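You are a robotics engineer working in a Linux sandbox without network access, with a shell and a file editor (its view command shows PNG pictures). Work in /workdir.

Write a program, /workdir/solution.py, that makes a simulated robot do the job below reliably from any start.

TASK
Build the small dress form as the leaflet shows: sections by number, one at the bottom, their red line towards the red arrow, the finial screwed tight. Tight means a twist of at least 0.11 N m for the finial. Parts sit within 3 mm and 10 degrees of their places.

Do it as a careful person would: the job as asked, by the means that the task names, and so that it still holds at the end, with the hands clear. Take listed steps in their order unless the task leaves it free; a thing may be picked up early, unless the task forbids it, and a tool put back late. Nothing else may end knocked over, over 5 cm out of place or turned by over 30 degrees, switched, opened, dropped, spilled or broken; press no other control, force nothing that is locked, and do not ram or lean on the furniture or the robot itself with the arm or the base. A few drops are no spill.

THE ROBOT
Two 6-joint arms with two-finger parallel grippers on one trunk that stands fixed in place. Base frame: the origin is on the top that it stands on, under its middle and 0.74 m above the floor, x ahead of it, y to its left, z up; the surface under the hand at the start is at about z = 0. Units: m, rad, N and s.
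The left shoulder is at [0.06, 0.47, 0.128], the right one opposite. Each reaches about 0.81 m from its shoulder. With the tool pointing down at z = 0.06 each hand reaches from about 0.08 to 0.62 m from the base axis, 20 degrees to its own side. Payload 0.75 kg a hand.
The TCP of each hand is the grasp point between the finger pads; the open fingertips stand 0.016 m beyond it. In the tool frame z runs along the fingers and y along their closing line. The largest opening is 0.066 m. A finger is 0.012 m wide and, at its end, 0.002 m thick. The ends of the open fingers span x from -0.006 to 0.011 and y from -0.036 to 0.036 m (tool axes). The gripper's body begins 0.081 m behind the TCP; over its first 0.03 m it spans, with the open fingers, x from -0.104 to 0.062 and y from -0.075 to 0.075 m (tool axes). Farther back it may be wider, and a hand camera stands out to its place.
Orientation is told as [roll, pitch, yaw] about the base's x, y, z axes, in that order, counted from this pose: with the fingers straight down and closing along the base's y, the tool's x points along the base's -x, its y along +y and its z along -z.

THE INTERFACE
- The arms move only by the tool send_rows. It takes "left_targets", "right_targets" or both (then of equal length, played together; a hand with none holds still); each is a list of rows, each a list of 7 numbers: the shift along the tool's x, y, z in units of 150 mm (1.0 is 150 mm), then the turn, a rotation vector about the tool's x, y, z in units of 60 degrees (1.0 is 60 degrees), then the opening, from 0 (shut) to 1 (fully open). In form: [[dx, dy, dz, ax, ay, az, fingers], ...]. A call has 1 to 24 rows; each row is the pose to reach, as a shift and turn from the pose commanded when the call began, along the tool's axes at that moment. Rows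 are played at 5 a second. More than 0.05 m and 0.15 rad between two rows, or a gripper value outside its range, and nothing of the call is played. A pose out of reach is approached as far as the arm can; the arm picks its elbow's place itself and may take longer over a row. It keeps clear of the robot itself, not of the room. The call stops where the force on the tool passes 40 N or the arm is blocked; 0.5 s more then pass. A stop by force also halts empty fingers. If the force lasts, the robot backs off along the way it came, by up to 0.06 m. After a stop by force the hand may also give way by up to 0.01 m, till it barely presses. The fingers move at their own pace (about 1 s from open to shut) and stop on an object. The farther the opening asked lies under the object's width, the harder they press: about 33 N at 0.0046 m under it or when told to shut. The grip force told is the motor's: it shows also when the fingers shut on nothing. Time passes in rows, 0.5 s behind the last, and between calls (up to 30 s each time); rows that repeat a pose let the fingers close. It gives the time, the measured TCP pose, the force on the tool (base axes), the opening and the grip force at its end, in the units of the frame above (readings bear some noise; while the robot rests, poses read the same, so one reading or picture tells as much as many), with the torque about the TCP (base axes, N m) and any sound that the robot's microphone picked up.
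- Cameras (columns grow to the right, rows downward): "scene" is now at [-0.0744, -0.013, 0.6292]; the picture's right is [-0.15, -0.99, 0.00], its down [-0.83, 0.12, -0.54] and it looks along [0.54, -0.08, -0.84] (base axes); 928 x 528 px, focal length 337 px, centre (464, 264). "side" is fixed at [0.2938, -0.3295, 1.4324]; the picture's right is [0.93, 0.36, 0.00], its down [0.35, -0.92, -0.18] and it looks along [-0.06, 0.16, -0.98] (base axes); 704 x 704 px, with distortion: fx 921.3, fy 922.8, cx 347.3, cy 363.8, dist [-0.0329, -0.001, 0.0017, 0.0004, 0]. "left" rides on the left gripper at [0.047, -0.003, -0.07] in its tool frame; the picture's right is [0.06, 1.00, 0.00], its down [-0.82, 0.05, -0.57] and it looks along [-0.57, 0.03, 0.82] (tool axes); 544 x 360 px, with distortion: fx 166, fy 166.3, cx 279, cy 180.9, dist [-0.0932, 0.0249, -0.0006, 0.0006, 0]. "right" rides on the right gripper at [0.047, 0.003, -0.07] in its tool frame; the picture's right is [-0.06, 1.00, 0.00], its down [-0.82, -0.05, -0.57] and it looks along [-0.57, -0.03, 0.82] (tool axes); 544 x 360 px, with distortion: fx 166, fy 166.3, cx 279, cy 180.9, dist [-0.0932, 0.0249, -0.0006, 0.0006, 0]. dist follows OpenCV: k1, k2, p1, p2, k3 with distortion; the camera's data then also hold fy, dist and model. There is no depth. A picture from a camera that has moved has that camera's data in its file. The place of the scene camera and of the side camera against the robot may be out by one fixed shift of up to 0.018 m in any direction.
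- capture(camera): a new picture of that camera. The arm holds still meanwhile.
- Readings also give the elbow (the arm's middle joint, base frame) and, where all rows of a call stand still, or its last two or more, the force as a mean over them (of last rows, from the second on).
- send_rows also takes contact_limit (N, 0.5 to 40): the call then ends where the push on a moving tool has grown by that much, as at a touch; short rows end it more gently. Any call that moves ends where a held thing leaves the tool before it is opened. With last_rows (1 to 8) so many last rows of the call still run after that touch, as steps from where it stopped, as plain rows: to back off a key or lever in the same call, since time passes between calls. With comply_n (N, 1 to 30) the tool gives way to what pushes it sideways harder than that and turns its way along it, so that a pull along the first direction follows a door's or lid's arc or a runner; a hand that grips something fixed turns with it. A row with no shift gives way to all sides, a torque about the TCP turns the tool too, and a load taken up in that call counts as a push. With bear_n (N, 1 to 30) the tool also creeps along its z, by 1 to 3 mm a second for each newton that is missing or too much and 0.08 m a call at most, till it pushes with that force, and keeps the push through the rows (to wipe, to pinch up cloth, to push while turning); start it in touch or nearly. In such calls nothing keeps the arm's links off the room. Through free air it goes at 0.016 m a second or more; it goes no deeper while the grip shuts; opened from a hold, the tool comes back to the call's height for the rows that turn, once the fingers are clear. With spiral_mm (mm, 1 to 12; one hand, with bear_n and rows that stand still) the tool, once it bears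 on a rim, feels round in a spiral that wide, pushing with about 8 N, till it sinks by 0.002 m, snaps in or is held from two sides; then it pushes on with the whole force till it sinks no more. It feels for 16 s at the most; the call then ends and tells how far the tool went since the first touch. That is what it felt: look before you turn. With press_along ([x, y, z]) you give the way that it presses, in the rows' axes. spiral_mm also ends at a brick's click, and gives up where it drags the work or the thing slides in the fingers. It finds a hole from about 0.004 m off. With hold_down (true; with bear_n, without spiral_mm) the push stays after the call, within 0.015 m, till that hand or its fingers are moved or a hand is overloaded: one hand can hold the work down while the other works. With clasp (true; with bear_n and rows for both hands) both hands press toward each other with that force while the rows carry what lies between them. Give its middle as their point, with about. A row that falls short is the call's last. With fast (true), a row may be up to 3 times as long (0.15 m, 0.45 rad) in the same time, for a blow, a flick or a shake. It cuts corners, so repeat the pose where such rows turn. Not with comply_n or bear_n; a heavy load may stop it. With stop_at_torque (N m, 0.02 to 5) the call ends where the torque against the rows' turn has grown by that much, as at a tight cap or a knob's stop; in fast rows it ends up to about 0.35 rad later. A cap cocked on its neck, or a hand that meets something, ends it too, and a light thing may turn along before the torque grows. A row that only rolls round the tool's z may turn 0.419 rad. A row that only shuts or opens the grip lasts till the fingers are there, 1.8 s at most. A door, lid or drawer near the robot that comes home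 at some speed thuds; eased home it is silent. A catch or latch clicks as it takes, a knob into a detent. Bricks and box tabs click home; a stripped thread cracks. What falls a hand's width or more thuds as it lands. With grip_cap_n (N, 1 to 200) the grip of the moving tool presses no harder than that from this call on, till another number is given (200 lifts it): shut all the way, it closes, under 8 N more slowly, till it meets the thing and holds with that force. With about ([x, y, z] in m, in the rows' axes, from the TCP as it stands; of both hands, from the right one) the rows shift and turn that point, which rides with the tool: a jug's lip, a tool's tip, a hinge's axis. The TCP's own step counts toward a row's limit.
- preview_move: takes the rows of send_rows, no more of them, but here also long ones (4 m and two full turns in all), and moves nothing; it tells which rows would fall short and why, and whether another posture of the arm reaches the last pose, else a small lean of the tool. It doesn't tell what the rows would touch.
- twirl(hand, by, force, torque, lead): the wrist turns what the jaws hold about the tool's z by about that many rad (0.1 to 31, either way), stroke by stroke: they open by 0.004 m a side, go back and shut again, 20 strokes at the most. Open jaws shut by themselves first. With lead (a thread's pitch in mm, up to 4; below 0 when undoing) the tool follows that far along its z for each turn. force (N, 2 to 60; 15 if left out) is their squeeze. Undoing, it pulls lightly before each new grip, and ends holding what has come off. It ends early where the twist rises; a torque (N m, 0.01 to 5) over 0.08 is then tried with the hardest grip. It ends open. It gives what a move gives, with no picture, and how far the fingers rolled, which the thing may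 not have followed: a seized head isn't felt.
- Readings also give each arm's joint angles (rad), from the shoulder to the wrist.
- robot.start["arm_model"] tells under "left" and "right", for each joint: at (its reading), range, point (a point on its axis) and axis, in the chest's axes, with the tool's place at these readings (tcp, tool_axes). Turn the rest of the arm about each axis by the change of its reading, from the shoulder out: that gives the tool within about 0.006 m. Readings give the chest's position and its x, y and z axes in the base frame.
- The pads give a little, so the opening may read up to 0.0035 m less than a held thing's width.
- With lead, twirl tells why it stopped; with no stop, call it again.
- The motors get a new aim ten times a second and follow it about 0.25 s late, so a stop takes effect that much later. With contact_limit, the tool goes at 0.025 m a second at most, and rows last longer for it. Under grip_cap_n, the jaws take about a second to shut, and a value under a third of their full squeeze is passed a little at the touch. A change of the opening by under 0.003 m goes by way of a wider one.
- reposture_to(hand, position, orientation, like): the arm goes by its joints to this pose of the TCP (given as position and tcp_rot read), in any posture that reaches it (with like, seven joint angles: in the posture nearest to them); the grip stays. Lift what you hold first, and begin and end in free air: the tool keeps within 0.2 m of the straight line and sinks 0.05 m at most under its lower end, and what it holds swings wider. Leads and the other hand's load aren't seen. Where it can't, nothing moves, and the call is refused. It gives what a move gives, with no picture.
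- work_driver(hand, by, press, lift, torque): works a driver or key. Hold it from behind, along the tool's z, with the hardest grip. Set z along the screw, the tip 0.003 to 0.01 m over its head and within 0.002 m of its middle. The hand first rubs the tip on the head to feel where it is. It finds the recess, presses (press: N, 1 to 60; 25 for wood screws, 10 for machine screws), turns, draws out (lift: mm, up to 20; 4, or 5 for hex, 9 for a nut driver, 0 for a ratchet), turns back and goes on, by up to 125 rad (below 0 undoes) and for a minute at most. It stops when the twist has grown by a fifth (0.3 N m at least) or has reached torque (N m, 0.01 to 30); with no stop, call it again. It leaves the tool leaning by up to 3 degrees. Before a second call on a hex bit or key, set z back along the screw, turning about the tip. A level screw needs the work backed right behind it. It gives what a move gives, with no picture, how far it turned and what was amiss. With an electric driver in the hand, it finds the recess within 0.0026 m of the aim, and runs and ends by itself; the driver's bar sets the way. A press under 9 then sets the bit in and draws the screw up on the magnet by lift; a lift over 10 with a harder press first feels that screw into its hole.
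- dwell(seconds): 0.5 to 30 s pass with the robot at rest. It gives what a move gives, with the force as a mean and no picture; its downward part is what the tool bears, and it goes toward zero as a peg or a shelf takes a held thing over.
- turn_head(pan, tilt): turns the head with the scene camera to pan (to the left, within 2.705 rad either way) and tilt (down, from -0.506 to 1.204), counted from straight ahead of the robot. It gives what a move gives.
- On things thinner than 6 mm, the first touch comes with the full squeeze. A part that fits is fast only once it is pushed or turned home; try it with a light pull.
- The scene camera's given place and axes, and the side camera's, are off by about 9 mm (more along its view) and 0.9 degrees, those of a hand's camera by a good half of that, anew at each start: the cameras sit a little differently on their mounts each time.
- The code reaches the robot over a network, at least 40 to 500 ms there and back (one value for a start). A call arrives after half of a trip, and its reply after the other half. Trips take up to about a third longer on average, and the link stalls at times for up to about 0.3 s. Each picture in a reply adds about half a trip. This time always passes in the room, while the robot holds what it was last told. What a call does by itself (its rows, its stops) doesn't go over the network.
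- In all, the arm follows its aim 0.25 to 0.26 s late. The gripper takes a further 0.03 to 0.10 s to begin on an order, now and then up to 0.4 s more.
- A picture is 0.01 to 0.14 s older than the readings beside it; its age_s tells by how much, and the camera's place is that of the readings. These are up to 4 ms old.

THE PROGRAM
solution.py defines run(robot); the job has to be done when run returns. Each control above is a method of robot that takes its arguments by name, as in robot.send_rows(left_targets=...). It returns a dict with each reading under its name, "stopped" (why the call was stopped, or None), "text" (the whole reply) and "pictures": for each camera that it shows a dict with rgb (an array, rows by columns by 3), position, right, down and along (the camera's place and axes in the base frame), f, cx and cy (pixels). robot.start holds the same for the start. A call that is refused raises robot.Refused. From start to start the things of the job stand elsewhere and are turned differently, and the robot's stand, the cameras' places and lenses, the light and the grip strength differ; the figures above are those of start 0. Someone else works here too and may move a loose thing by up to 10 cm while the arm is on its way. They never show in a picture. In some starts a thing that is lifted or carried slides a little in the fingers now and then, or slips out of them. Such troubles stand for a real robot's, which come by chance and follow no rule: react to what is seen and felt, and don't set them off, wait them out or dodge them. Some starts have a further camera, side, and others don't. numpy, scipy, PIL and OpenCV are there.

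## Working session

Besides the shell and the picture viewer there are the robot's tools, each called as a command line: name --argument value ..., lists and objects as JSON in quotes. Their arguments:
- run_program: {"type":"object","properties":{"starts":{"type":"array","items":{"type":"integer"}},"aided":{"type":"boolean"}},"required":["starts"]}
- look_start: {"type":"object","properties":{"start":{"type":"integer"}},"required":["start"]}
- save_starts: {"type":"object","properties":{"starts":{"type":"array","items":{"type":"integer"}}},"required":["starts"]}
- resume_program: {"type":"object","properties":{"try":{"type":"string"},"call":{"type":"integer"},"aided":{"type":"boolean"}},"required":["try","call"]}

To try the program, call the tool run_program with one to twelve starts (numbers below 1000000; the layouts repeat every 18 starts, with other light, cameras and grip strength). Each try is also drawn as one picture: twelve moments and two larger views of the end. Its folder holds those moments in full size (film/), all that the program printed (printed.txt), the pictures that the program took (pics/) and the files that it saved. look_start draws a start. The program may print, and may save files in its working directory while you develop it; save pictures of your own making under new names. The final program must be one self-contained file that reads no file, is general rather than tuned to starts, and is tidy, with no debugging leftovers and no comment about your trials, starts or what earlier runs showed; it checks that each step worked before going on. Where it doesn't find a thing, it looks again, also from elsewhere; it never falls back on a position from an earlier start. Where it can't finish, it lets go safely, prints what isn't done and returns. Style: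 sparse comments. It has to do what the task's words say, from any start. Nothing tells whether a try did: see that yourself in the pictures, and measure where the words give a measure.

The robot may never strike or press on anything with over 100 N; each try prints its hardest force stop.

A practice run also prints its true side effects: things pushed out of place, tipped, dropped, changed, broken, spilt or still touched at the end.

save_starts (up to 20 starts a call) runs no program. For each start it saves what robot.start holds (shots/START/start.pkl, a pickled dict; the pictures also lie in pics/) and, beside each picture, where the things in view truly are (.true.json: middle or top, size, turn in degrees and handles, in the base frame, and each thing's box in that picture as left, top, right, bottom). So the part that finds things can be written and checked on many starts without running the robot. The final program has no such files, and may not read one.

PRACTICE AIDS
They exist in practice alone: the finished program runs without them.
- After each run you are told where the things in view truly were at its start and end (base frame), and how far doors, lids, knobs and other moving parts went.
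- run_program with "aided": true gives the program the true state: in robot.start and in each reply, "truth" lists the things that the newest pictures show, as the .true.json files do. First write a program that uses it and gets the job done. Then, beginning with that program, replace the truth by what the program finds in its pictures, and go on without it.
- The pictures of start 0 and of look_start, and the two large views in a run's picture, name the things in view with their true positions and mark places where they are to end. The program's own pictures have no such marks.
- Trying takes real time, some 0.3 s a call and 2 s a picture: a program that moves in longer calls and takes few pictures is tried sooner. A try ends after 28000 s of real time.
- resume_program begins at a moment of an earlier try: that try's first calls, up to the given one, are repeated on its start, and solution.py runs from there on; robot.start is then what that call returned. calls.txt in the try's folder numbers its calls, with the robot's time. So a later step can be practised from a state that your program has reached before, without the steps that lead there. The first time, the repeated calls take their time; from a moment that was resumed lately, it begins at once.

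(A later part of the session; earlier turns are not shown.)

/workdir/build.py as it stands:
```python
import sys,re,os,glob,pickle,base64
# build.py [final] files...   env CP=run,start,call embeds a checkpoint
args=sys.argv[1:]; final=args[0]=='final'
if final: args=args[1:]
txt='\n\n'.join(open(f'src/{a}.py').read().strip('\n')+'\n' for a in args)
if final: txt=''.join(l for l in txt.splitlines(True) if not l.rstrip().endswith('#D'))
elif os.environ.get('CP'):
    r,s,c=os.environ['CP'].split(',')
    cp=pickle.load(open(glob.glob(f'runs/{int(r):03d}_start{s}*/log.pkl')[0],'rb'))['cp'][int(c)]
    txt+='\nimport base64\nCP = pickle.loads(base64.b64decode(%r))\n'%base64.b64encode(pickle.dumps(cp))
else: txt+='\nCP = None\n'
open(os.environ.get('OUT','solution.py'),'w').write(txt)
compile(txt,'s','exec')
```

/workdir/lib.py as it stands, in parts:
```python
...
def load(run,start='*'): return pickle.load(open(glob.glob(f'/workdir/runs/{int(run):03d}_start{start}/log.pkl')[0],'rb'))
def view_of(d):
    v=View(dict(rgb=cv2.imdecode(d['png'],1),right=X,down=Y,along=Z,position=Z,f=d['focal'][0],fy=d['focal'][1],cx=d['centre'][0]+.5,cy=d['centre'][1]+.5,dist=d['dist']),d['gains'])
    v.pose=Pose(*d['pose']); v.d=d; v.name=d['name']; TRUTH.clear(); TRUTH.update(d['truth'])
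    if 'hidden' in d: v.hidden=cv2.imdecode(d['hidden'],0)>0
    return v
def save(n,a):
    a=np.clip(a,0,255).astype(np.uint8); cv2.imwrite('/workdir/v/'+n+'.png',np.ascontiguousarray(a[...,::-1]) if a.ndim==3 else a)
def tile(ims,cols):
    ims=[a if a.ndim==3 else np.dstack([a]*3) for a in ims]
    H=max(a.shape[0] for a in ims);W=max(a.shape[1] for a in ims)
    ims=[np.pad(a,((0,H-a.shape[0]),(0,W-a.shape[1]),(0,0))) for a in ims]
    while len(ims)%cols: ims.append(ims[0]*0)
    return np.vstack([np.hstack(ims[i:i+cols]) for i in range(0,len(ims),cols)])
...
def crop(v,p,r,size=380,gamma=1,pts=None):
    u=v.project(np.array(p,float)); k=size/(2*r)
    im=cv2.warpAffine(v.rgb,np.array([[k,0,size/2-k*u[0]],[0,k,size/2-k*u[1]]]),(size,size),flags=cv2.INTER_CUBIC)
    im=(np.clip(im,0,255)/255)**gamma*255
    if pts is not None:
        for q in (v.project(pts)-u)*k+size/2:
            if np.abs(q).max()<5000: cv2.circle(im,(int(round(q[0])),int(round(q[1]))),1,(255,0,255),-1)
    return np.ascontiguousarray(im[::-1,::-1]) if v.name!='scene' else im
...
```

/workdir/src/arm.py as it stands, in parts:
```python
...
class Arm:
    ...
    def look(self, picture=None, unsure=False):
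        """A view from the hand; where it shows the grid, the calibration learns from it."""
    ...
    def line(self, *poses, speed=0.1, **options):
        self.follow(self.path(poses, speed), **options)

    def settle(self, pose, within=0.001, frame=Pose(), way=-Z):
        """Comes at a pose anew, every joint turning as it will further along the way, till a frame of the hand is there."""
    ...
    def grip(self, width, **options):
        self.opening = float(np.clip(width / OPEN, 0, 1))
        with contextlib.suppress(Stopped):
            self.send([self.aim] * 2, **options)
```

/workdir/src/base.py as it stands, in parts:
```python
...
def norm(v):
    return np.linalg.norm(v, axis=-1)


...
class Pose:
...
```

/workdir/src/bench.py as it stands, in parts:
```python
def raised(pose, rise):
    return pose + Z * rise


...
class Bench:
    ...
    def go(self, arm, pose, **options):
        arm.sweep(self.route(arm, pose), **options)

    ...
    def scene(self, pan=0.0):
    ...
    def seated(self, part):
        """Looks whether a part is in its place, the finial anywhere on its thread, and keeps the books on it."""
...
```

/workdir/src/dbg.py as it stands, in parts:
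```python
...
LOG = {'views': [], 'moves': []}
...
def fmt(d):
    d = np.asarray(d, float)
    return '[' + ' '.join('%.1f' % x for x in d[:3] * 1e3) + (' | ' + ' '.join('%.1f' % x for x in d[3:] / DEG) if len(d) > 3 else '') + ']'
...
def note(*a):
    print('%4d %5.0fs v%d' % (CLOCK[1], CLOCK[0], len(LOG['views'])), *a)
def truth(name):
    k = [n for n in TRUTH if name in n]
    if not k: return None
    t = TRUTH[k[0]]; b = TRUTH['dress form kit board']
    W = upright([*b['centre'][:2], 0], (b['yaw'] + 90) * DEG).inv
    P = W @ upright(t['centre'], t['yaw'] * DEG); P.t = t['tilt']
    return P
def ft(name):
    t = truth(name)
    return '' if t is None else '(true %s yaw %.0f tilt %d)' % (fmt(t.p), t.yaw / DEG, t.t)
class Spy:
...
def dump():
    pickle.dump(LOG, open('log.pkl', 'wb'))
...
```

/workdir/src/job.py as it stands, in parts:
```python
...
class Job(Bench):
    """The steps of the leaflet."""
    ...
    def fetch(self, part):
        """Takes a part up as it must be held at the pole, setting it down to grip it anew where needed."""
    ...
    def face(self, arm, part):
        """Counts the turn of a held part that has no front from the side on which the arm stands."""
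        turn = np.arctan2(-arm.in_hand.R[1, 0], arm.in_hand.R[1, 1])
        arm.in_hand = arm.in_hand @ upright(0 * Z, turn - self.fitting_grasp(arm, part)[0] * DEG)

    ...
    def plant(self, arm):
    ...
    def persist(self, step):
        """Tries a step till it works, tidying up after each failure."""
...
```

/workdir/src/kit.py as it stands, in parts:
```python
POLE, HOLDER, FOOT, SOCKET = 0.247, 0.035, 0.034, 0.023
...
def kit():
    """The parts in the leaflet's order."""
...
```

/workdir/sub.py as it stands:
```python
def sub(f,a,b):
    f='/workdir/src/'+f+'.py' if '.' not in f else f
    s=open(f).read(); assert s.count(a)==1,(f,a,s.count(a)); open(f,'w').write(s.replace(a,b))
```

```bash
cd /workdir && cat sub.py dry.py near.py | head -120
```

```text
def sub(f,a,b):
    f='/workdir/src/'+f+'.py' if '.' not in f else f
    s=open(f).read(); assert s.count(a)==1,(f,a,s.count(a)); open(f,'w').write(s.replace(a,b))
# offline planner test: real first scene picture (arms may hide parts -> truth fills in), perfect arm
from lib import *
import lib
def truths(s):
    T={}
    for f in glob.glob(f'/workdir/shots/{s}/**/*.true.json',recursive=True)+glob.glob(f'/workdir/shots/{s+18}/**/*.true.json',recursive=True):
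        j=json.load(open(f)); j=j if isinstance(j,list) else j.get('things',j)
        for t in j: T[t['name']]=t
    return T
def send(self,aims,**o):
    for a,b in zip([self.aim]+aims,aims):
        d=a-b
        assert norm(d[:3])<0.05 and norm(d[3:])<0.15,(d,)
    self.aim=self.read=aims[-1]; CLOCK[0]+=len(aims)*.2+.8; CLOCK[1]+=1
    self.gap=self.opening*OPEN or CUR[0].width-.001
CUR=[None];OUT=[]
def note(*a):
    if a[0]=='plan': OUT.append('%s:%s%s%s'%(a[1][0]+a[1][-1],a[3][0],a[4][5:],'' if a[6]=='None' else '>' if a[5]=='pick' else 'DRAG'))
    if 'route' in a[0]: OUT.append('(sf%.0f)'%(a[1]*1e3))
    if a[0] in('rejected','TROUBLE'): OUT.append(a[0])
def make(s):
    TRUTH.clear();TRUTH.update(truths(s%18));CLOCK[:]=0,0
    f=Fake(s);j=Job(f);j.base=base=Pose([*-np.array(TRUTH['dress form kit board']['centre'][:2]),0])
    j.socket, j.holder = upright([-0.05, 0, 0.043], -90 * DEG), upright([0.07, 0.16, MAT])
    T=truth('leaflet'); j.leaflet=slope(T([.21,-.0965,0]),T([-.21,-.0965,0]))
    j.arms=[Arm(f,n,base) for n in('left','right')]
    for p in j.parts:
        p.pose=true_pose(p)
        t=truth(TN[p.name]).t*DEG
        if t>0:
            out=X*np.sign(p.pose.p[0]) if abs(p.pose.p[0])-.14>abs(p.pose.p[1])-.43 else Y*np.sign(p.pose.p[1])
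            p.pose=Pose(p.pose.p,rot(np.cross(Z,out)*t)@p.pose.R)
    return j
def patch():
    Arm.send=send; lib.DEAD_BAND*=0; lib.note=note; lib.checkpoint=lambda *a:0
    Arm.look=lambda *a,**k:None; Arm.reaches=lambda *a:True; Job.scene=lambda *a:None; Job.inspect=Job.survey=Job.watch_foot=lambda *a:None; lib.fit_held=lambda s,p,*a:lib.fit_edges(s,p)
    od=Job.drag
    def drag(self,arm,part,hand,spot): od(self,arm,part,hand,spot); part.pose=spot
    Job.drag=drag
    lib.fit_edges=lambda s,p,*a,**k:([o(np.array([.1,.05,.3])) for _,o in s] and 1,p); LOG['views']+=[{},{}]
if __name__=='__main__':
  patch()
  for s in map(int,sys.argv[1:]):
    j=make(s); OUT.clear(); t0=time.time()
    if os.environ.get('MOVE'):
        rng=np.random.default_rng(s)
        for p in j.parts[1:]:
            for _ in range(50):
                P=p.pose+np.r_[rng.uniform(-.07,.07,2),0,0,0,rng.uniform(-3,3)]; c=P(p.cloud); fl=floor(c)
                if p.pose.tilt<.01 and fl.min()==fl.max() and distance(c,j.posts([p])+[post(a.shoulder,a.shoulder,.11,1) for a in j.arms]).min()>.008: P.p[2]=fl[0]+p.height/2; p.pose=P; break
    try:
        j.park()
        for a in j.arms[::-1]: j.park(a); j.calibrate(a)
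        for p in j.parts: CUR[0]=p; w=fp(p.pose); j.persist(j.advance)
        OUT.append('%s%.0f'%(j.stance()[0].name,j.stance()[2]/DEG)); j.screw(np.zeros(3),s==0)
    except Trouble as e: OUT.append(str(e)+w)
    print(s,' '.join(OUT),'%.0fs cpu %.0f'%(CLOCK[0],time.time()-t0))
import re,glob,sys,collections,numpy as np
S=collections.defaultdict(list)
num=lambda s:[float(x) for x in re.findall(r'-?\d+\.?\d*',s)]
for r in sys.argv[1:]:
  for f in sorted(glob.glob(f'runs/{int(r):03d}_start*/printed.txt')):
    tag=f.split('/')[1].replace('_start',':').lstrip('0'); part='-'
    if tag in ('30:114','34:126'): continue
    probes=collections.Counter(); plans=collections.Counter()
    for l in open(f):
        w=l.split(); t=' '.join(w[3:]); 
        if t.startswith('CHECKPOINT'): part=t[11:].replace('ection ','')
        if not w: continue
        k=f'{tag}@{w[0]}/{part}'
        e=re.findall(r'<(.*?)>',t)
        if t.startswith('plan'): plans[part]+=1
        if t.startswith('gripped') and e:
            n=num(e[0]); S['grip err'].append((-np.linalg.norm(n[:3]),k)); S['grip tilt'].append((-abs(n[-1]-n[-2]),k)); S['grip miss'].append((-np.linalg.norm(num(t)[1:4]),k))
        if t.startswith('in hand'):
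            S['hand q'].append((num(t)[0],k)); probes[part]+=1
            if e: n=num(e[0]); S['hand err'].append((-np.linalg.norm(n[:3]),k))
        if t.startswith('inspect'): S['inspect q'].append((float(re.findall(r'\d\.\d\d',t)[1]),k))
        if t.startswith('PLACED'):
            q=float(re.findall(r'\d\.\d\d',t)[0]); m=num(re.findall(r'\[(.*?)\]',t)[0]); S['placed q'].append((q,k))
            if 'finial' not in t: S['placed z'].append((-abs(m[2]),k))
            S['placed yaw'].append((-abs(m[5]),k))
        if t.startswith('set down'): S['down z'].append((-num(t)[2],k))
        if t.startswith('tip'): S['tip err'].append((-np.linalg.norm(num(t)[4:6]),k))
        if t.startswith('seated'): S['seated z'].append((-abs(num(t)[2]),k))
        if t.startswith('low'): S['low z'].append((-num(t)[2],k))
        if t.startswith('route shortfall'): S['shortfall'].append((-num(t)[0]*1e3,k))
    for p,n in probes.items(): S['probes'].append((-n,tag+'/'+p))
    for p,n in plans.items(): S['plans'].append((-n,tag+'/'+p))
for k,v in S.items():
    v.sort(); print(k,len(v),'med %.2f'%abs(v[len(v)//2][0]),' '.join('%.2f %s,'%(abs(a),b) for a,b in v[:5]))
```

```bash
cd /workdir && python3 - <<'E'
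from sub import sub
# 1 press
sub('kit',"hold=13, squeeze=200):\n        self.name, self.side, self.digit, self.bore, self.squeeze = name, side, digit, bore / 1000, squeeze",
 "hold=13, squeeze=200, press=0):\n        self.name, self.side, self.digit, self.squeeze = name, side, digit, squeeze\n        self.bore, self.press = bore / 1000, press / 1000")
sub('kit',"dict(hold=10, squeeze=16)","dict(hold=10, squeeze=16, press=2.5)")
sub('job',"        self.blocked.pop()\n","        self.blocked.pop()\n        if part.press:\n            arm.line(target + way * part.press, speed=0.02, free=False)\n")
# 2 recover
sub('job',"""        while self.built and not self.seated(self.built[-1]):
            print(f'The {self.parts[len(self.built)].name} is no longer seen in its place.')
""","""        maybe = list(itertools.takewhile(lambda part: part in self.built or not part.pose, self.parts))
        for part in maybe[::-1] if self.socket and self.holder else []:
            if self.seated(part):
                return
""")
sub('job',"""        if not part.pose and self.seated(part):
            return
        arm = self.fetch""","        arm = self.fetch")
E
cat > t24.py <<'E'
from lib import *
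# axial scan on logged pole views
P=kit()[0]
def cases(runs):
    for r in runs:
        for f in sorted(glob.glob(f'runs/{r:03d}_start*/log.pkl')):
            V=pickle.load(open(f,'rb'))['views']
            for k,d in enumerate(V):
                if d.get('what')==('above','pole') and 'held' in d: yield f[5:-8],V[k-1],d
if __name__=='__main__':
    C=list(cases(map(int,sys.argv[2:]))); pickle.dump(C,open(sys.argv[1],'wb')); print(len(C))
E
python3 t24.py pole0.pkl 30 31 34 37 39
cat > t25.py <<'E'
from lib import *
C=pickle.load(open('pole0.pkl','rb'))
ims=[]
for n,a,b in C[:40:10]:
    o,s=view_of(a),view_of(b); H=Pose(*b['held'])
    ims+=[o.rgb[::-1,::-1],crop(s,H.p,110,360)]
save('x',tile([np.hstack(ims[i:i+2]) for i in range(0,8,2)],2))
E
python3 t25.py
```

```text
61
```

View /workdir/v/x.png

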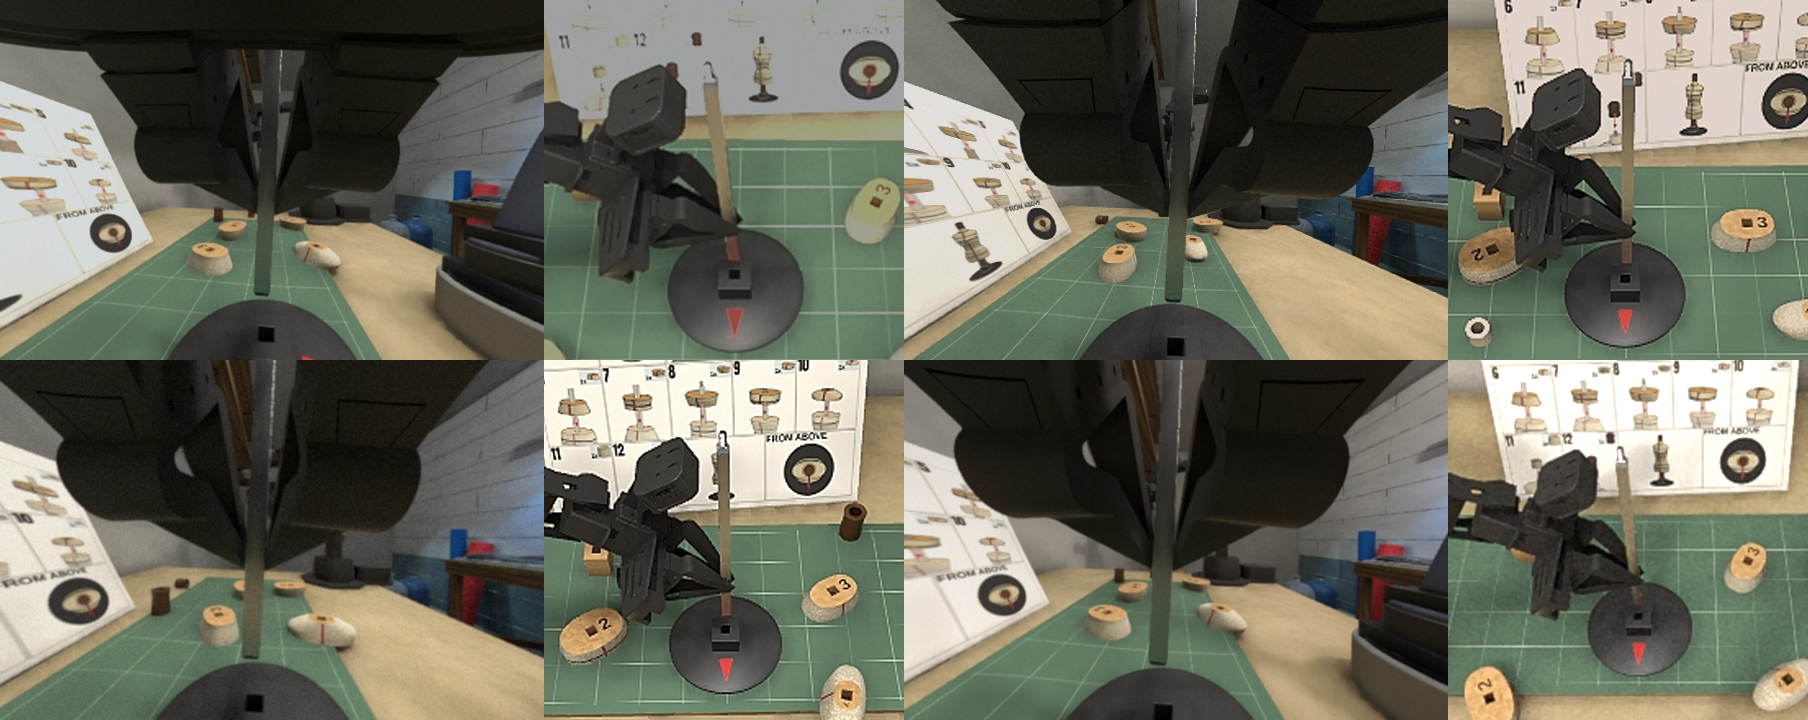

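```bash
cd /workdir && cat > src/x9.py <<'E'
def fault(job, where, arm, part): pass
def trial(robot):
    job = Job(Spy(robot))
    job.persist(job.begin)
    pole = job.pole
    rng = np.random.default_rng(int(abs(robot.start['left_position'][0]) * 1e4))
    arm = job.fetch(pole); job.face(arm, pole)
    nominal = arm.in_hand
    def views(label, s):
        arm.look(); job.scene()
        LOG['views'][-1]['what'] = LOG['views'][-2]['what'] = ('slid', label, s); LOG['views'][-1]['held'] = (arm.pose @ nominal).p, (arm.pose @ nominal).R
    job.go(arm, raised(job.socket, 0.075) @ (nominal @ Pose(-Z * POLE / 2)).inv)
    views('high', 0)
    job.plant(arm)
    base = arm.pose
    for s in np.array([8, 17, 26, 35]) / 1000 + rng.uniform(-0.004, 0.004, 4):
        arm.grip(0.03); arm.line(raised(base, s + 0.005), raised(base, s), speed=0.04); arm.grip(0)
        arm.line(raised(base, 0.023 + 0.075), speed=0.06)
        views('high', s)
        arm.line(raised(base, 0.023 + 0.025 + s), speed=0.06)
        views('low', s)
        arm.line(raised(base, 0.028 + s), speed=0.03)
        arm.settle(raised(base, 0.027 + s), 0.0008)
        arm.line(raised(base, s + 0.01), speed=0.02, free=False)
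        arm.line(raised(base, s - 0.002), speed=0.02, free=False)
        note('BACK', fmt(arm.pose - raised(base, s)), ft('pole'))
def run(robot):
    import traceback
    try: trial(robot)
    except Exception: traceback.print_exc(file=__import__('sys').stdout)
    finally: dump(); print(' ' * 2500 + '.')
E
python3 build.py base dbg arm kit see plan bench job x9
```

```text
(no output)
```

run_program --starts '[203,104,152,123,8,13,125,156]' --aided true

```text
start 203: the program ran to its end; ended at 248 s after 116 calls; force stops 0; side effects: none; picture: runs/041_start203/film.png
truly, at the start (base frame, m): wooden spacer middle [0.052, -0.248, 0.02], turned -120.0 degrees; thigh section middle [0.483, -0.318, 0.018], turned -175.0 degrees; hip section middle [0.283, 0.199, 0.02], turned -153.0 degrees; belly section middle [0.426, -0.191, 0.02], turned 73.0 degrees; waist section middle [0.397, 0.264, 0.02], turned -35.0 degrees; rib section middle [0.32, -0.305, 0.02], turned -130.0 degrees; bust section middle [0.25, 0.342, 0.02], turned 55.0 degrees; shoulder section middle [0.262, -0.155, 0.02], turned -80.0 degrees; neck piece middle [0.446, 0.333, 0.018], turned 32.0 degrees; square pole middle [0.402, 0.16, 0.133], turned -90.0 degrees; finial middle [0.415, -0.415, 0.025], turned 149.0 degrees; form foot middle [0.282, 0.0, 0.026], turned -90.0 degrees; dress form kit board middle [0.332, 0.0, 0.022], turned -90.0 degrees; dress form leaflet middle [0.614, 0.038, 0.133], turned -89.0 degrees
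truly, at the end (base frame, m): wooden spacer middle [0.052, -0.248, 0.02], turned -120.0 degrees; thigh section middle [0.483, -0.318, 0.018], turned -175.0 degrees; hip section middle [0.283, 0.199, 0.02], turned -153.0 degrees; belly section middle [0.426, -0.191, 0.02], turned 73.0 degrees; waist section middle [0.397, 0.264, 0.02], turned -35.0 degrees; rib section middle [0.32, -0.305, 0.02], turned -130.0 degrees; bust section middle [0.25, 0.342, 0.02], turned 55.0 degrees; shoulder section middle [0.258, -0.155, 0.02], turned -83.0 degrees; neck piece middle [0.446, 0.333, 0.018], turned 32.0 degrees; square pole middle [0.294, -0.147, 0.02], turned 98.0 degrees; finial middle [0.415, -0.415, 0.025], turned 149.0 degrees; form foot middle [0.282, 0.0, 0.026], turned -90.0 degrees; dress form kit board middle [0.332, 0.0, 0.022], turned -90.0 degrees; dress form leaflet middle [0.614, 0.038, 0.133], turned -89.0 degrees
                                                                                                                                                                                                                                                                                                                                                                                                                                                                                                                                                                                                                                                                                                                                                                                                                                                                                                                                                                                                                                                                                                                                                                                                                                                                                                                                                                                                                                                                                                               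                                                                                                                                                                                                                                                                                                                                                                                                                                                                                                                                                                                                                                                                                                                                                                                                                                                                                                                                                                                                                                                                                   .

start 104: the program ran to its end; ended at 211 s after 101 calls; force stops 0; side effects: df pole is still touched; picture: runs/041_start104/film.png
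truly, at the start (base frame, m): wooden spacer middle [0.388, -0.337, 0.029], turned -166.0 degrees; thigh section middle [0.318, -0.227, 0.02], turned -97.0 degrees; hip section middle [0.131, 0.225, 0.018], turned 25.0 degrees; belly section middle [0.323, -0.094, 0.02], turned -28.0 degrees; waist section middle [0.375, 0.393, 0.02], turned 83.0 degrees; rib section middle [0.169, -0.31, 0.02], turned -38.0 degrees; bust section middle [0.185, 0.341, 0.02], turned 4.0 degrees; shoulder section middle [0.152, -0.131, 0.02], turned 123.0 degrees; neck piece middle [0.367, 0.469, 0.018], turned -167.0 degrees; square pole middle [0.352, 0.21, 0.133], turned -90.0 degrees; finial middle [0.301, -0.444, 0.016], turned -170.0 degrees; dress form kit board middle [0.282, 0.05, 0.022], turned -90.0 degrees; form foot middle [0.232, 0.05, 0.026], turned -90.0 degrees; dress form leaflet middle [0.558, 0.048, 0.133], turned -87.0 degrees
truly, at the end (base frame, m): wooden spacer middle [0.388, -0.337, 0.029], turned -166.0 degrees; thigh section middle [0.318, -0.227, 0.02], turned -97.0 degrees; hip section middle [0.131, 0.225, 0.018], turned 25.0 degrees; belly section middle [0.323, -0.094, 0.02], turned -28.0 degrees; waist section middle [0.376, 0.393, 0.02], turned 83.0 degrees; rib section middle [0.169, -0.31, 0.02], turned -38.0 degrees; bust section middle [0.185, 0.341, 0.02], turned 4.0 degrees; shoulder section middle [0.152, -0.131, 0.02], turned 123.0 degrees; neck piece middle [0.367, 0.469, 0.018], turned -167.0 degrees; square pole middle [0.232, 0.057, 0.166], turned -90.0 degrees; finial middle [0.301, -0.444, 0.016], turned -170.0 degrees; form foot middle [0.232, 0.05, 0.026], turned -90.0 degrees; dress form kit board middle [0.282, 0.05, 0.022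], turned -90.0 degrees; dress form leaflet middle [0.558, 0.048, 0.133], turned -87.0 degrees
                                                                                                                                                                                                                                                                                                                                                                                                                                                                                                                                                                                                                                                                                                                                                                                                                                                                                                                                                                                                                                                                                                                                                                                                                                                                                                                                                                                                                                                                                                                                                                                                                                                                                                                                                                                                                                                                                                                                                                                                                                                                                                                                                                                                                                                                                                                                                                                                 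                                                                                                                                                                                                 .

start 152: the program ran to its end; ended at 200 s after 105 calls; force stops 0; side effects: none; picture: runs/041_start152/film.png
truly, at the start (base frame, m): wooden spacer middle [0.201, -0.324, 0.029], turned 134.0 degrees; thigh section middle [0.356, -0.205, 0.02], turned 125.0 degrees; hip section middle [0.214, 0.233, 0.02], turned 115.0 degrees; belly section middle [0.349, -0.107, 0.02], turned 173.0 degrees; waist section middle [0.41, 0.461, 0.02], turned -82.0 degrees; rib section middle [0.258, -0.234, 0.02], turned -105.0 degrees; bust section middle [0.206, 0.386, 0.02], turned -168.0 degrees; shoulder section middle [0.197, -0.063, 0.02], turned -176.0 degrees; neck piece middle [0.352, 0.269, 0.018], turned -51.0 degrees; square pole middle [0.402, 0.21, 0.133], turned -90.0 degrees; finial middle [0.349, -0.311, 0.025], turned 42.0 degrees; form foot middle [0.282, 0.05, 0.026], turned -90.0 degrees; dress form kit board middle [0.332, 0.05, 0.022], turned -90.0 degrees; dress form leaflet middle [0.62, -0.019, 0.133], turned -91.0 degrees
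truly, at the end (base frame, m): wooden spacer middle [0.201, -0.324, 0.029], turned 134.0 degrees; thigh section middle [0.356, -0.205, 0.02], turned 125.0 degrees; hip section middle [0.214, 0.233, 0.02], turned 115.0 degrees; belly section middle [0.349, -0.107, 0.02], turned 173.0 degrees; waist section middle [0.41, 0.461, 0.02], turned -82.0 degrees; rib section middle [0.258, -0.234, 0.02], turned -105.0 degrees; bust section middle [0.206, 0.386, 0.02], turned -168.0 degrees; shoulder section middle [0.197, -0.063, 0.02], turned -176.0 degrees; neck piece middle [0.352, 0.269, 0.018], turned -51.0 degrees; square pole middle [0.259, -0.096, 0.019], turned -82.0 degrees; finial middle [0.349, -0.311, 0.025], turned 42.0 degrees; form foot middle [0.282, 0.05, 0.026], turned -90.0 degrees; dress form kit board middle [0.332, 0.05, 0.022], turned -90.0 degrees; dress form leaflet middle [0.62, -0.019, 0.133], turned -91.0 degrees
                                                                                                                                                                                                                                                                                                                                                                                                                                                                                                                                                                                                                                                                                                                                                                                                                                                                                                                                                                                                                                                                                                                                                                                                                                                                                                                                                                                                                                                                                                         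                                                                                                                                                                                                                                                                                                                                                                                                                                                                                                                                                                                                                                                                                                                                                                                                                                                                                                                                                                                                                                                                                         .

start 123: the program ran to its end; ended at 199 s after 104 calls; force stops 0; side effects: none; picture: runs/041_start123/film.png
truly, at the start (base frame, m): wooden spacer middle [0.25, -0.558, 0.02], turned 175.0 degrees; thigh section middle [0.477, -0.313, 0.019], turned 10.0 degrees; hip section middle [0.332, 0.143, 0.02], turned 178.0 degrees; belly section middle [0.441, -0.148, 0.02], turned -103.0 degrees; waist section middle [0.46, 0.225, 0.02], turned -43.0 degrees; rib section middle [0.292, -0.393, 0.02], turned 126.0 degrees; bust section middle [0.301, 0.277, 0.02], turned -163.0 degrees; shoulder section middle [0.266, -0.244, 0.02], turned -7.0 degrees; neck piece middle [0.154, 0.233, 0.009], turned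 25.0 degrees; square pole middle [0.402, 0.11, 0.133], turned -90.0 degrees; finial middle [0.416, -0.44, 0.025], turned -94.0 degrees; form foot middle [0.282, -0.05, 0.026], turned -90.0 degrees; dress form kit board middle [0.332, -0.05, 0.022], turned -90.0 degrees; dress form leaflet middle [0.601, -0.045, 0.133], turned -92.0 degrees
truly, at the end (base frame, m): wooden spacer middle [0.25, -0.558, 0.02], turned 175.0 degrees; thigh section middle [0.477, -0.313, 0.019], turned 10.0 degrees; hip section middle [0.332, 0.143, 0.02], turned 178.0 degrees; belly section middle [0.441, -0.148, 0.02], turned -103.0 degrees; waist section middle [0.46, 0.225, 0.02], turned -43.0 degrees; rib section middle [0.292, -0.393, 0.02], turned 126.0 degrees; bust section middle [0.301, 0.277, 0.02], turned -163.0 degrees; shoulder section middle [0.266, -0.245, 0.02], turned -7.0 degrees; neck piece middle [0.154, 0.233, 0.009], turned 25.0 degrees; square pole middle [0.221, -0.118, 0.014], turned -179.0 degrees; finial middle [0.416, -0.44, 0.025], turned -94.0 degrees; form foot middle [0.282, -0.05, 0.026], turned -90.0 degrees; dress form kit board middle [0.332, -0.05, 0.022], turned -90.0 degrees; dress form leaflet middle [0.601, -0.045, 0.133], turned -92.0 degrees
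                                                                                                                                                                                                                                                                                                                                                                                                                                                                                                                                                                                                                                                                                                                                                                                                                                                                                                                                                                                                                                                                                                                                                                                                                                                                                                                                                                                                                                                                                                                                                                                                                                                                                                                                                                                                                                                                                                                                                                                                                                                                                                                                                                                                                                                                                                                                                                                                                                                                                                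                                                                                                  .

start 8: the program ran to its end; ended at 225 s after 104 calls; force stops 0; side effects: none; picture: runs/041_start8/film.png
truly, at the start (base frame, m): wooden spacer middle [0.201, -0.324, 0.029], turned 134.0 degrees; thigh section middle [0.355, -0.205, 0.02], turned 125.0 degrees; hip section middle [0.214, 0.233, 0.02], turned 115.0 degrees; belly section middle [0.349, -0.107, 0.02], turned 173.0 degrees; waist section middle [0.411, 0.461, 0.02], turned -82.0 degrees; rib section middle [0.257, -0.234, 0.02], turned -105.0 degrees; bust section middle [0.206, 0.386, 0.02], turned -168.0 degrees; shoulder section middle [0.197, -0.064, 0.02], turned -176.0 degrees; neck piece middle [0.352, 0.269, 0.018], turned -51.0 degrees; square pole middle [0.402, 0.21, 0.133], turned -90.0 degrees; finial middle [0.349, -0.311, 0.025], turned 42.0 degrees; form foot middle [0.282, 0.05, 0.026], turned -90.0 degrees; dress form kit board middle [0.332, 0.05, 0.022], turned -90.0 degrees
truly, at the end (base frame, m): wooden spacer middle [0.201, -0.324, 0.029], turned 134.0 degrees; thigh section middle [0.356, -0.205, 0.02], turned 125.0 degrees; hip section middle [0.214, 0.233, 0.02], turned 115.0 degrees; belly section middle [0.349, -0.108, 0.02], turned 173.0 degrees; waist section middle [0.411, 0.461, 0.02], turned -82.0 degrees; rib section middle [0.257, -0.234, 0.02], turned -105.0 degrees; bust section middle [0.206, 0.386, 0.02], turned -168.0 degrees; shoulder section middle [0.197, -0.064, 0.02], turned -176.0 degrees; neck piece middle [0.352, 0.269, 0.018], turned -51.0 degrees; square pole middle [0.215, -0.126, 0.014], turned -171.0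 degrees; finial middle [0.349, -0.311, 0.025], turned 42.0 degrees; form foot middle [0.282, 0.05, 0.026], turned -90.0 degrees; dress form kit board middle [0.332, 0.05, 0.022], turned -90.0 degrees; dress form leaflet middle [0.62, -0.019, 0.133], turned -91.0 degrees
                                                                                                                                                                                                                                                                                                                                                                                                                                                                                                                                                                                                                                                                                                                                                                                                                                                                                                                                                                                                                                                                                                                                                                                                                                                                                                                                                                                                                                                                                                                                                                                                                                                                                                                                                                                                                                                                                                                                                                                                                                                                                                                                                                                                                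                                                                                                                                                                                                                                                                                                                                                                                  .

start 13: the program ran to its end; ended at 166 s after 81 calls; force stops 0; side effects: none; picture: runs/041_start13/film.png
truly, at the start (base frame, m): wooden spacer middle [0.469, -0.13, 0.029], turned 74.0 degrees; thigh section middle [0.338, -0.255, 0.02], turned 73.0 degrees; hip section middle [0.248, 0.194, 0.02], turned -147.0 degrees; belly section middle [0.362, -0.15, 0.02], turned 74.0 degrees; waist section middle [0.46, 0.349, 0.02], turned -26.0 degrees; rib section middle [0.198, -0.36, 0.02], turned 127.0 degrees; bust section middle [0.307, 0.304, 0.02], turned -150.0 degrees; shoulder section middle [0.217, -0.18, 0.02], turned 51.0 degrees; neck piece middle [0.208, 0.365, 0.018], turned 171.0 degrees; square pole middle [0.402, 0.16, 0.133], turned -90.0 degrees; finial middle [0.466, -0.396, 0.025], turned -142.0 degrees; form foot middle [0.282, 0.0, 0.026], turned -90.0 degrees; dress form kit board middle [0.332, 0.0, 0.022], turned -90.0 degrees; dress form leaflet middle [0.615, 0.031, 0.133], turned -88.0 degrees
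truly, at the end (base frame, m): wooden spacer middle [0.469, -0.13, 0.029], turned 74.0 degrees; thigh section middle [0.338, -0.255, 0.02], turned 73.0 degrees; hip section middle [0.248, 0.194, 0.02], turned -147.0 degrees; belly section middle [0.362, -0.15, 0.02], turned 74.0 degrees; waist section middle [0.46, 0.349, 0.02], turned -26.0 degrees; rib section middle [0.198, -0.36, 0.02], turned 127.0 degrees; bust section middle [0.307, 0.304, 0.02], turned -150.0 degrees; shoulder section middle [0.217, -0.18, 0.02], turned 51.0 degrees; neck piece middle [0.208, 0.365, 0.018], turned 171.0 degrees; square pole middle [0.282, -0.121, 0.031], turned 90.0 degrees; finial middle [0.466, -0.396, 0.025], turned -142.0 degrees; form foot middle [0.282, 0.0, 0.026], turned -90.0 degrees; dress form kit board middle [0.332, 0.0, 0.022], turned -90.0 degrees; dress form leaflet middle [0.615, 0.031, 0.133], turned -88.0 degrees
                                                                                                                                                                                                                                                                                                                                                                                                                                                                                                                                                                                                                                                                                                                                                                                                                                                                                                                                                                                                                                                                                                                                                                                                                                                                                                                                                                                                                                                                                                                   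                                                                                                                                                                                                                                                                                                                                                                                                                                                                                                                                                                                                                                                                                                                                                                                                                                                                                                                                                                                                                                                                               .

start 125: the program ran to its end; ended at 221 s after 107 calls; force stops 0; side effects: none; picture: runs/041_start125/film.png
truly, at the start (base frame, m): wooden spacer middle [0.17, -0.377, 0.029], turned -90.0 degrees; thigh section middle [0.299, -0.224, 0.02], turned -17.0 degrees; hip section middle [0.24, 0.14, 0.02], turned 148.0 degrees; belly section middle [0.368, -0.089, 0.02], turned 129.0 degrees; waist section middle [0.26, 0.245, 0.02], turned 169.0 degrees; rib section middle [0.155, -0.297, 0.02], turned -51.0 degrees; bust section middle [0.145, 0.273, 0.02], turned -37.0 degrees; shoulder section middle [0.13, -0.147, 0.018], turned -44.0 degrees; neck piece middle [0.115, 0.103, 0.009], turned 179.0 degrees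; square pole middle [0.352, 0.16, 0.133], turned -90.0 degrees; finial middle [0.362, -0.347, 0.025], turned 108.0 degrees; dress form kit board middle [0.282, 0.0, 0.022], turned -90.0 degrees; form foot middle [0.232, 0.0, 0.026], turned -90.0 degrees; dress form leaflet middle [0.567, -0.006, 0.133], turned -86.0 degrees
truly, at the end (base frame, m): wooden spacer middle [0.17, -0.377, 0.029], turned -90.0 degrees; thigh section middle [0.299, -0.224, 0.02], turned -17.0 degrees; hip section middle [0.24, 0.14, 0.02], turned 148.0 degrees; belly section middle [0.368, -0.089, 0.02], turned 129.0 degrees; waist section middle [0.26, 0.245, 0.02], turned 169.0 degrees; rib section middle [0.155, -0.297, 0.02], turned -51.0 degrees; bust section middle [0.145, 0.273, 0.02], turned -37.0 degrees; shoulder section middle [0.129, -0.147, 0.018], turned -44.0 degrees; neck piece middle [0.115, 0.103, 0.009], turned 179.0 degrees; square pole middle [0.101, -0.077, 0.015], turned -62.0 degrees; finial middle [0.362, -0.347, 0.025], turned 108.0 degrees; form foot middle [0.232, 0.0, 0.026], turned -90.0 degrees; dress form kit board middle [0.282, 0.0, 0.022], turned -90.0 degrees; dress form leaflet middle [0.567, -0.006, 0.133], turned -86.0 degrees
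                                                                                                                                                                                                                                                                                                                                                                                                                                                                                                                                                                                                                                                                                                                                                                                                                                                                                                                                                                                                                                                                                                                                                                                                                                                                                                                                                                                                                                                                                                                                                                                                                                                                                                                                                                                                                                                                                                                                                                                                                                                                                                                                                                                                                                                                                                                                                                                                                                                                                                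                                                                                                  .

start 156: the program ran to its end; ended at 234 s after 103 calls; force stops 0; side effects: df pole is still touched; picture: runs/041_start156/film.png
truly, at the start (base frame, m): wooden spacer middle [0.326, -0.491, 0.02], turned -1.0 degrees; thigh section middle [0.379, -0.266, 0.02], turned -50.0 degrees; hip section middle [0.327, 0.149, 0.02], turned 117.0 degrees; belly section middle [0.365, -0.142, 0.02], turned -89.0 degrees; waist section middle [0.378, 0.35, 0.02], turned 159.0 degrees; rib section middle [0.198, -0.332, 0.02], turned 16.0 degrees; bust section middle [0.21, 0.334, 0.02], turned 112.0 degrees; shoulder section middle [0.249, -0.207, 0.02], turned 95.0 degrees; neck piece middle [0.23, 0.158, 0.018], turned -137.0 degrees; square pole middle [0.402, 0.16, 0.133], turned -90.0 degrees; finial middle [0.491, -0.363, 0.014], turned 92.0 degrees; form foot middle [0.282, 0.0, 0.026], turned -90.0 degrees; dress form kit board middle [0.332, 0.0, 0.022], turned -90.0 degrees; dress form leaflet middle [0.604, -0.063, 0.133], turned -85.0 degrees
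truly, at the end (base frame, m): wooden spacer middle [0.326, -0.491, 0.02], turned -1.0 degrees; thigh section middle [0.379, -0.266, 0.02], turned -50.0 degrees; hip section middle [0.327, 0.149, 0.02], turned 117.0 degrees; belly section middle [0.366, -0.142, 0.02], turned -88.0 degrees; waist section middle [0.378, 0.35, 0.02], turned 159.0 degrees; rib section middle [0.198, -0.332, 0.02], turned 16.0 degrees; bust section middle [0.21, 0.334, 0.02], turned 112.0 degrees; shoulder section middle [0.25, -0.207, 0.02], turned 95.0 degrees; neck piece middle [0.23, 0.158, 0.018], turned -137.0 degrees; square pole middle [0.282, 0.006, 0.166], turned -91.0 degrees; finial middle [0.491, -0.363, 0.014], turned 92.0 degrees; form foot middle [0.282, 0.0, 0.026], turned -90.0 degrees; dress form kit board middle [0.332, 0.0, 0.022], turned -90.0 degrees; dress form leaflet middle [0.604, -0.063, 0.133], turned -85.0 degrees
                                                                                                                                                                                                                                                                                                                                                                                                                                                                                                                                                                                                                                                                                                                                                                                                                                                                                                                                                                                                                                                                                                                                                                                                                                                                                                                                                                                                                                                                                                                    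                                                                                                                                                                                                                                                                                                                                                                                                                                                                                                                                                                                                                                                                                                                                                                                                                                                                                                                                                                                                                                                                              .
```

```bash
cd /workdir; grep "BACK\|probe\|push" runs/041_start*/printed.txt | cut -c10-150 | head -60
cat > t26.py <<'E'
from lib import *
C=[]
for f in sorted(glob.glob('runs/041_start*/log.pkl')):
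    V=pickle.load(open(f,'rb'))['views']
    for k,d in enumerate(V):
        if d.get('what',[0])[0]=='slid' and 'held' in d:
            view_of(d); T=truth('pole'); H=Pose(*d['held'])
            if T.t<6 and norm((T.p-H.p)[:2])<.015 and V[k-1]['gap']>.005: C.append((f[9:-8]+d['what'][1],V[k-1],d)); print(C[-1][0],fmt(T.p-H.p),T.t,end='; ')
pickle.dump(C,open('pole1.pkl','wb'))
E
python3 t26.py
```

```text
start104/printed.txt:  50   129s v21 left probe [0.2 -0.3 -8.4 | -0.2 0.0 0.0] at [-50.1 5.4 101.4] lag [1.1 -2.0 7.2 | -0.8 -0.5 0.0] F [-1.
start104/printed.txt:  51   131s v21 left push [0.8 -0.5 -25.7 | 0.1 0.0 -0.0] at [-49.5 4.9 84.1] lag [1.7 -2.6 7.8 | -0.4 -0.5 -0.1] F [-0.
start104/printed.txt:  65   155s v25 BACK [0.1 0.2 1.1 | -0.0 0.1 0.1] (true [-50.0 2.0 143.0] yaw -89 tilt 1)
start104/printed.txt:  77   175s v29 BACK [1.8 -6.2 22.5 | -3.1 -0.1 0.9] (true [-48.0 -7.0 166.0] yaw -88 tilt 0)
start104/printed.txt:  89   193s v33 BACK [0.9 0.8 -1.2 | -0.0 0.1 0.1] (true [-49.0 9.0 166.0] yaw -90 tilt 7)
start104/printed.txt: 101   211s v37 BACK [-0.2 -0.5 0.2 | -0.1 -0.1 -0.0] (true [-50.0 7.0 166.0] yaw -90 tilt 7)
start123/printed.txt:  49   117s v21 left probe [-0.1 0.4 -9.5 | 0.4 0.1 0.0] at [-50.0 3.6 101.8] lag [1.5 -1.5 7.9 | -0.4 -0.2 0.0] F [-0.3
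start123/printed.txt:  50   119s v21 left push [0.5 -0.4 -25.6 | -0.1 0.2 0.1] at [-49.3 3.4 85.7] lag [2.3 -1.8 9.7 | -0.9 -0.2 0.1] F [0. 3
start123/printed.txt:  64   141s v25 BACK [-0.3 0.6 -1.3 | -0.1 -0.1 -0.4] (true [-51.0 1.0 143.0] yaw -90 tilt 1)
start123/printed.txt:  76   158s v29 BACK [1.9 -5.4 18.3 | -2.2 -0.5 0.5] (true [-48.0 -8.0 166.0] yaw -88 tilt 0)
start123/printed.txt:  89   176s v33 BACK [1.0 -1.2 -0.6 | -0.3 -0.1 -0.0] (true [-111.0 -68.0 14.0] yaw -179 tilt 90)
start123/printed.txt: 104   199s v37 BACK [0.4 0.2 -0.8 | 0.0 0.2 -0.0] (true [-111.0 -68.0 14.0] yaw -179 tilt 90)
start125/printed.txt:  48   123s v21 left probe [0.4 0.1 -9.1 | -0.1 -0.5 -0.3] at [-50.5 4.3 99.9] lag [1.2 -1.2 7.5 | -0.9 -0.8 -0.3] F [ 1
start125/printed.txt:  49   125s v21 left push [0.6 -0.6 -24.9 | -0.5 -0.6 -0.0] at [-50.4 4.0 84.0] lag [2.5 -1.4 9.2 | -1.1 -1.1 0.2] F [ 1
start125/printed.txt:  64   152s v25 BACK [2.2 -4.5 21.0 | -2.8 -0.3 0.6] (true [-50.0 -5.0 166.0] yaw -88 tilt 1)
start125/printed.txt:  80   179s v29 BACK [1.4 -2.0 0.1 | -0.3 0.2 0.4] (true [-181.0 -77.0 15.0] yaw -62 tilt 95)
start125/printed.txt:  94   201s v33 BACK [1.0 0.9 -1.8 | 0.0 0.1 0.5] (true [-181.0 -77.0 15.0] yaw -62 tilt 95)
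start125/printed.txt: 107   221s v37 BACK [-1.0 0.8 -1.9 | -0.1 -0.2 -0.3] (true [-181.0 -77.0 15.0] yaw -62 tilt 95)
start13/printed.txt:  48   113s v21 left probe [0.7 -0.0 -10.7 | 0.0 0.2 0.1] at [-49.1 4.6 98.3] lag [0.6 -2.2 5.9 | -0.7 -0.1 -0.2] F [-0.2
start13/printed.txt:  49   115s v21 left push [1.0 -0.5 -25.7 | -0.5 0.0 0.5] at [-49.1 4.7 83.3] lag [2.5 -1.4 8.8 | -1.2 -0.3 0.4] F [-0.6 
start13/printed.txt:  63   137s v25 BACK [-0.2 -0.4 -0.8 | -0.1 0.2 0.2] (true [-50.0 -2.0 143.0] yaw -89 tilt 1)
start13/printed.txt:  77   158s v29 BACK [-0.4 4.1 -21.9 | 2.2 0.6 -0.2] (true [-51.0 5.0 143.0] yaw -90 tilt 3)
start152/printed.txt:  49   118s v21 left probe [0.6 0.4 -9.8 | -0.1 -0.0 0.2] at [-49.5 3.2 98.6] lag [0.5 -1.5 6.2 | -0.7 -0.4 -0.1] F [-1.
start152/printed.txt:  50   120s v21 left push [1.2 -0.1 -24.7 | -0.4 0.1 0.2] at [-48.8 2.9 83.7] lag [1.4 -2.0 9.2 | -0.9 -0.2 -0.1] F [-2.
start152/printed.txt:  66   146s v25 BACK [0.1 -0.6 1.7 | -0.2 0.5 0.1] (true [-49.0 -2.0 143.0] yaw -89 tilt 1)
start152/printed.txt:  80   166s v29 BACK [-0.1 -0.6 -0.1 | -0.1 0.4 0.3] (true [-50.0 0.0 142.0] yaw -90 tilt 0)
start152/printed.txt:  93   184s v33 BACK [0.8 -7.3 22.6 | -3.0 -0.1 0.4] (true [-49.0 -11.0 166.0] yaw -89 tilt 3)
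start152/printed.txt: 105   200s v37 BACK [-0.5 -0.1 -0.8 | 0.1 0.2 -0.1] (true [-73.0 -146.0 19.0] yaw -82 tilt 93)
start156/printed.txt:  49   134s v21 left probe [-0.0 -0.0 -9.9 | 0.2 0.1 -0.2] at [-49.8 3.4 99.7] lag [-0.3 -2.3 6.8 | -0.5 -0.3 -0.5] F [ 
start156/printed.txt:  50   137s v21 left push [0.1 -0.2 -25.1 | -0.0 0.2 -0.1] at [-49.5 3.5 84.5] lag [0.1 -2.4 9.6 | -0.7 -0.2 -0.3] F [0.
start156/printed.txt:  62   159s v25 BACK [1.5 -7.1 22.3 | -2.8 -0.0 0.8] (true [-49.0 -7.0 166.0] yaw -89 tilt 1)
start156/printed.txt:  78   190s v29 BACK [0.2 0.4 -2.7 | 0.2 0.0 -0.1] (true [-50.0 7.0 166.0] yaw -90 tilt 6)
start156/printed.txt:  90   211s v33 BACK [-0.6 -1.1 -1.5 | -0.0 -0.1 -0.3] (true [-51.0 5.0 166.0] yaw -91 tilt 6)
start156/printed.txt: 103   233s v37 BACK [-0.9 -0.4 -1.7 | 0.1 0.0 -0.2] (true [-50.0 5.0 166.0] yaw -91 tilt 6)
start203/printed.txt:  55   141s v23 left probe [1.0 -6.3 9.5 | -2.4 -0.5 -0.1] at [-49.7 3.6 129.5] lag [2.8 -3.8 25.1 | -2.9 -1.0 0.1] F [-
start203/printed.txt:  61   158s v25 left probe [0.7 -0.5 -10.9 | 0.0 -0.0 -0.2] at [-49.3 6.4 113.6] lag [1.8 -1.2 5.2 | -0.5 -0.5 -0.1] F [
start203/printed.txt:  62   161s v25 left push [1.9 -4.2 -18.1 | -1.5 -0.0 -0.0] at [-48.1 4.8 106.1] lag [3.1 -3.1 15.6 | -1.9 -0.6 0.1] F [
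start203/printed.txt:  76   185s v29 BACK [1.1 -4.6 20.5 | -2.8 -0.3 0.1] (true [-47.0 -10.0 166.0] yaw -89 tilt 3)
start203/printed.txt:  91   210s v33 BACK [0.4 -0.4 -2.6 | 0.5 0.2 -0.1] (true [-38.0 -147.0 20.0] yaw 98 tilt 93)
start203/printed.txt: 104   230s v37 BACK [-0.1 -1.0 -2.4 | 0.2 -0.2 0.1] (true [-38.0 -147.0 20.0] yaw 98 tilt 93)
start203/printed.txt: 116   248s v41 BACK [0.2 0.7 -1.4 | -0.0 0.1 0.1] (true [-38.0 -147.0 20.0] yaw 98 tilt 93)
start8/printed.txt:  48   127s v21 left probe [0.5 0.1 -10.1 | 0.1 -0.0 -0.0] at [-49.7 3.2 98.4] lag [2.0 -1.4 6.0 | -0.5 -0.4 -0.1] F [-0.4
start8/printed.txt:  49   129s v21 left push [1.3 -0.8 -24.7 | -0.2 -0.0 0.1] at [-48.9 2.7 83.8] lag [3.0 -2.1 9.2 | -0.9 -0.3 0.1] F [-1.9 
start8/printed.txt:  61   150s v25 BACK [1.7 -7.1 20.5 | -2.8 -0.7 0.4] (true [-48.0 -14.0 166.0] yaw -89 tilt 6)
start8/printed.txt:  77   180s v29 BACK [-0.2 0.5 -1.3 | -0.1 -0.1 0.3] (true [-117.0 -176.0 14.0] yaw -171 tilt 90)
start8/printed.txt:  90   201s v33 BACK [0.0 -0.0 -2.7 | -0.0 -0.0 0.3] (true [-117.0 -176.0 14.0] yaw -171 tilt 90)
start8/printed.txt: 104   225s v37 BACK [-0.6 -0.7 -1.5 | 0.1 0.4 -0.1] (true [-117.0 -176.0 14.0] yaw -171 tilt 90)
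start104high [0.0 -2.4 0.0] 2; start104high [-1.0 -0.3 -6.9] 1; start104low [-1.7 -0.9 -7.2] 2; start104high [-1.2 -0.6 -16.8] 2; start104low [-1.2 -0.2 -17.4] 3; start123high [-0.5 0.1 -0.2] 1; start123high [-1.6 2.6 -7.2] 1; start123low [-1.8 2.0 -7.6] 2; start123high [-0.6 0.7 -12.7] 0; start123low [-0.9 -0.3 -12.4] 2; start125high [-0.7 -0.8 0.2] 1; start125high [-1.2 0.4 -3.4] 2; start125low [-1.2 1.1 -3.8] 4; start13high [-1.2 -0.2 0.4] 2; start13high [-1.6 -0.3 -3.7] 0; start13low [-1.1 -0.6 -3.5] 1; start13high [-1.0 2.4 -40.3] 2; start13low [-0.6 2.1 -41.3] 3; start152high [-0.5 1.2 -0.4] 0; start152high [-1.8 1.1 -10.7] 1; start152low [-1.3 1.1 -11.2] 1; start152high [-1.3 1.1 -18.2] 0; start152low [-1.0 1.5 -18.6] 1; start152high [-1.5 1.4 -29.5] 0; start152low [-0.8 1.4 -30.2] 1; start156high [-0.8 0.5 0.4] 1; start156high [-1.8 4.5 -7.7] 3; start156low [-2.4 3.9 -8.6] 3; start8high [-0.9 1.0 0.2] 1; start8high [-1.2 2.0 -2.8] 0; start8low [-1.3 1.6 -3.0] 1; 
```

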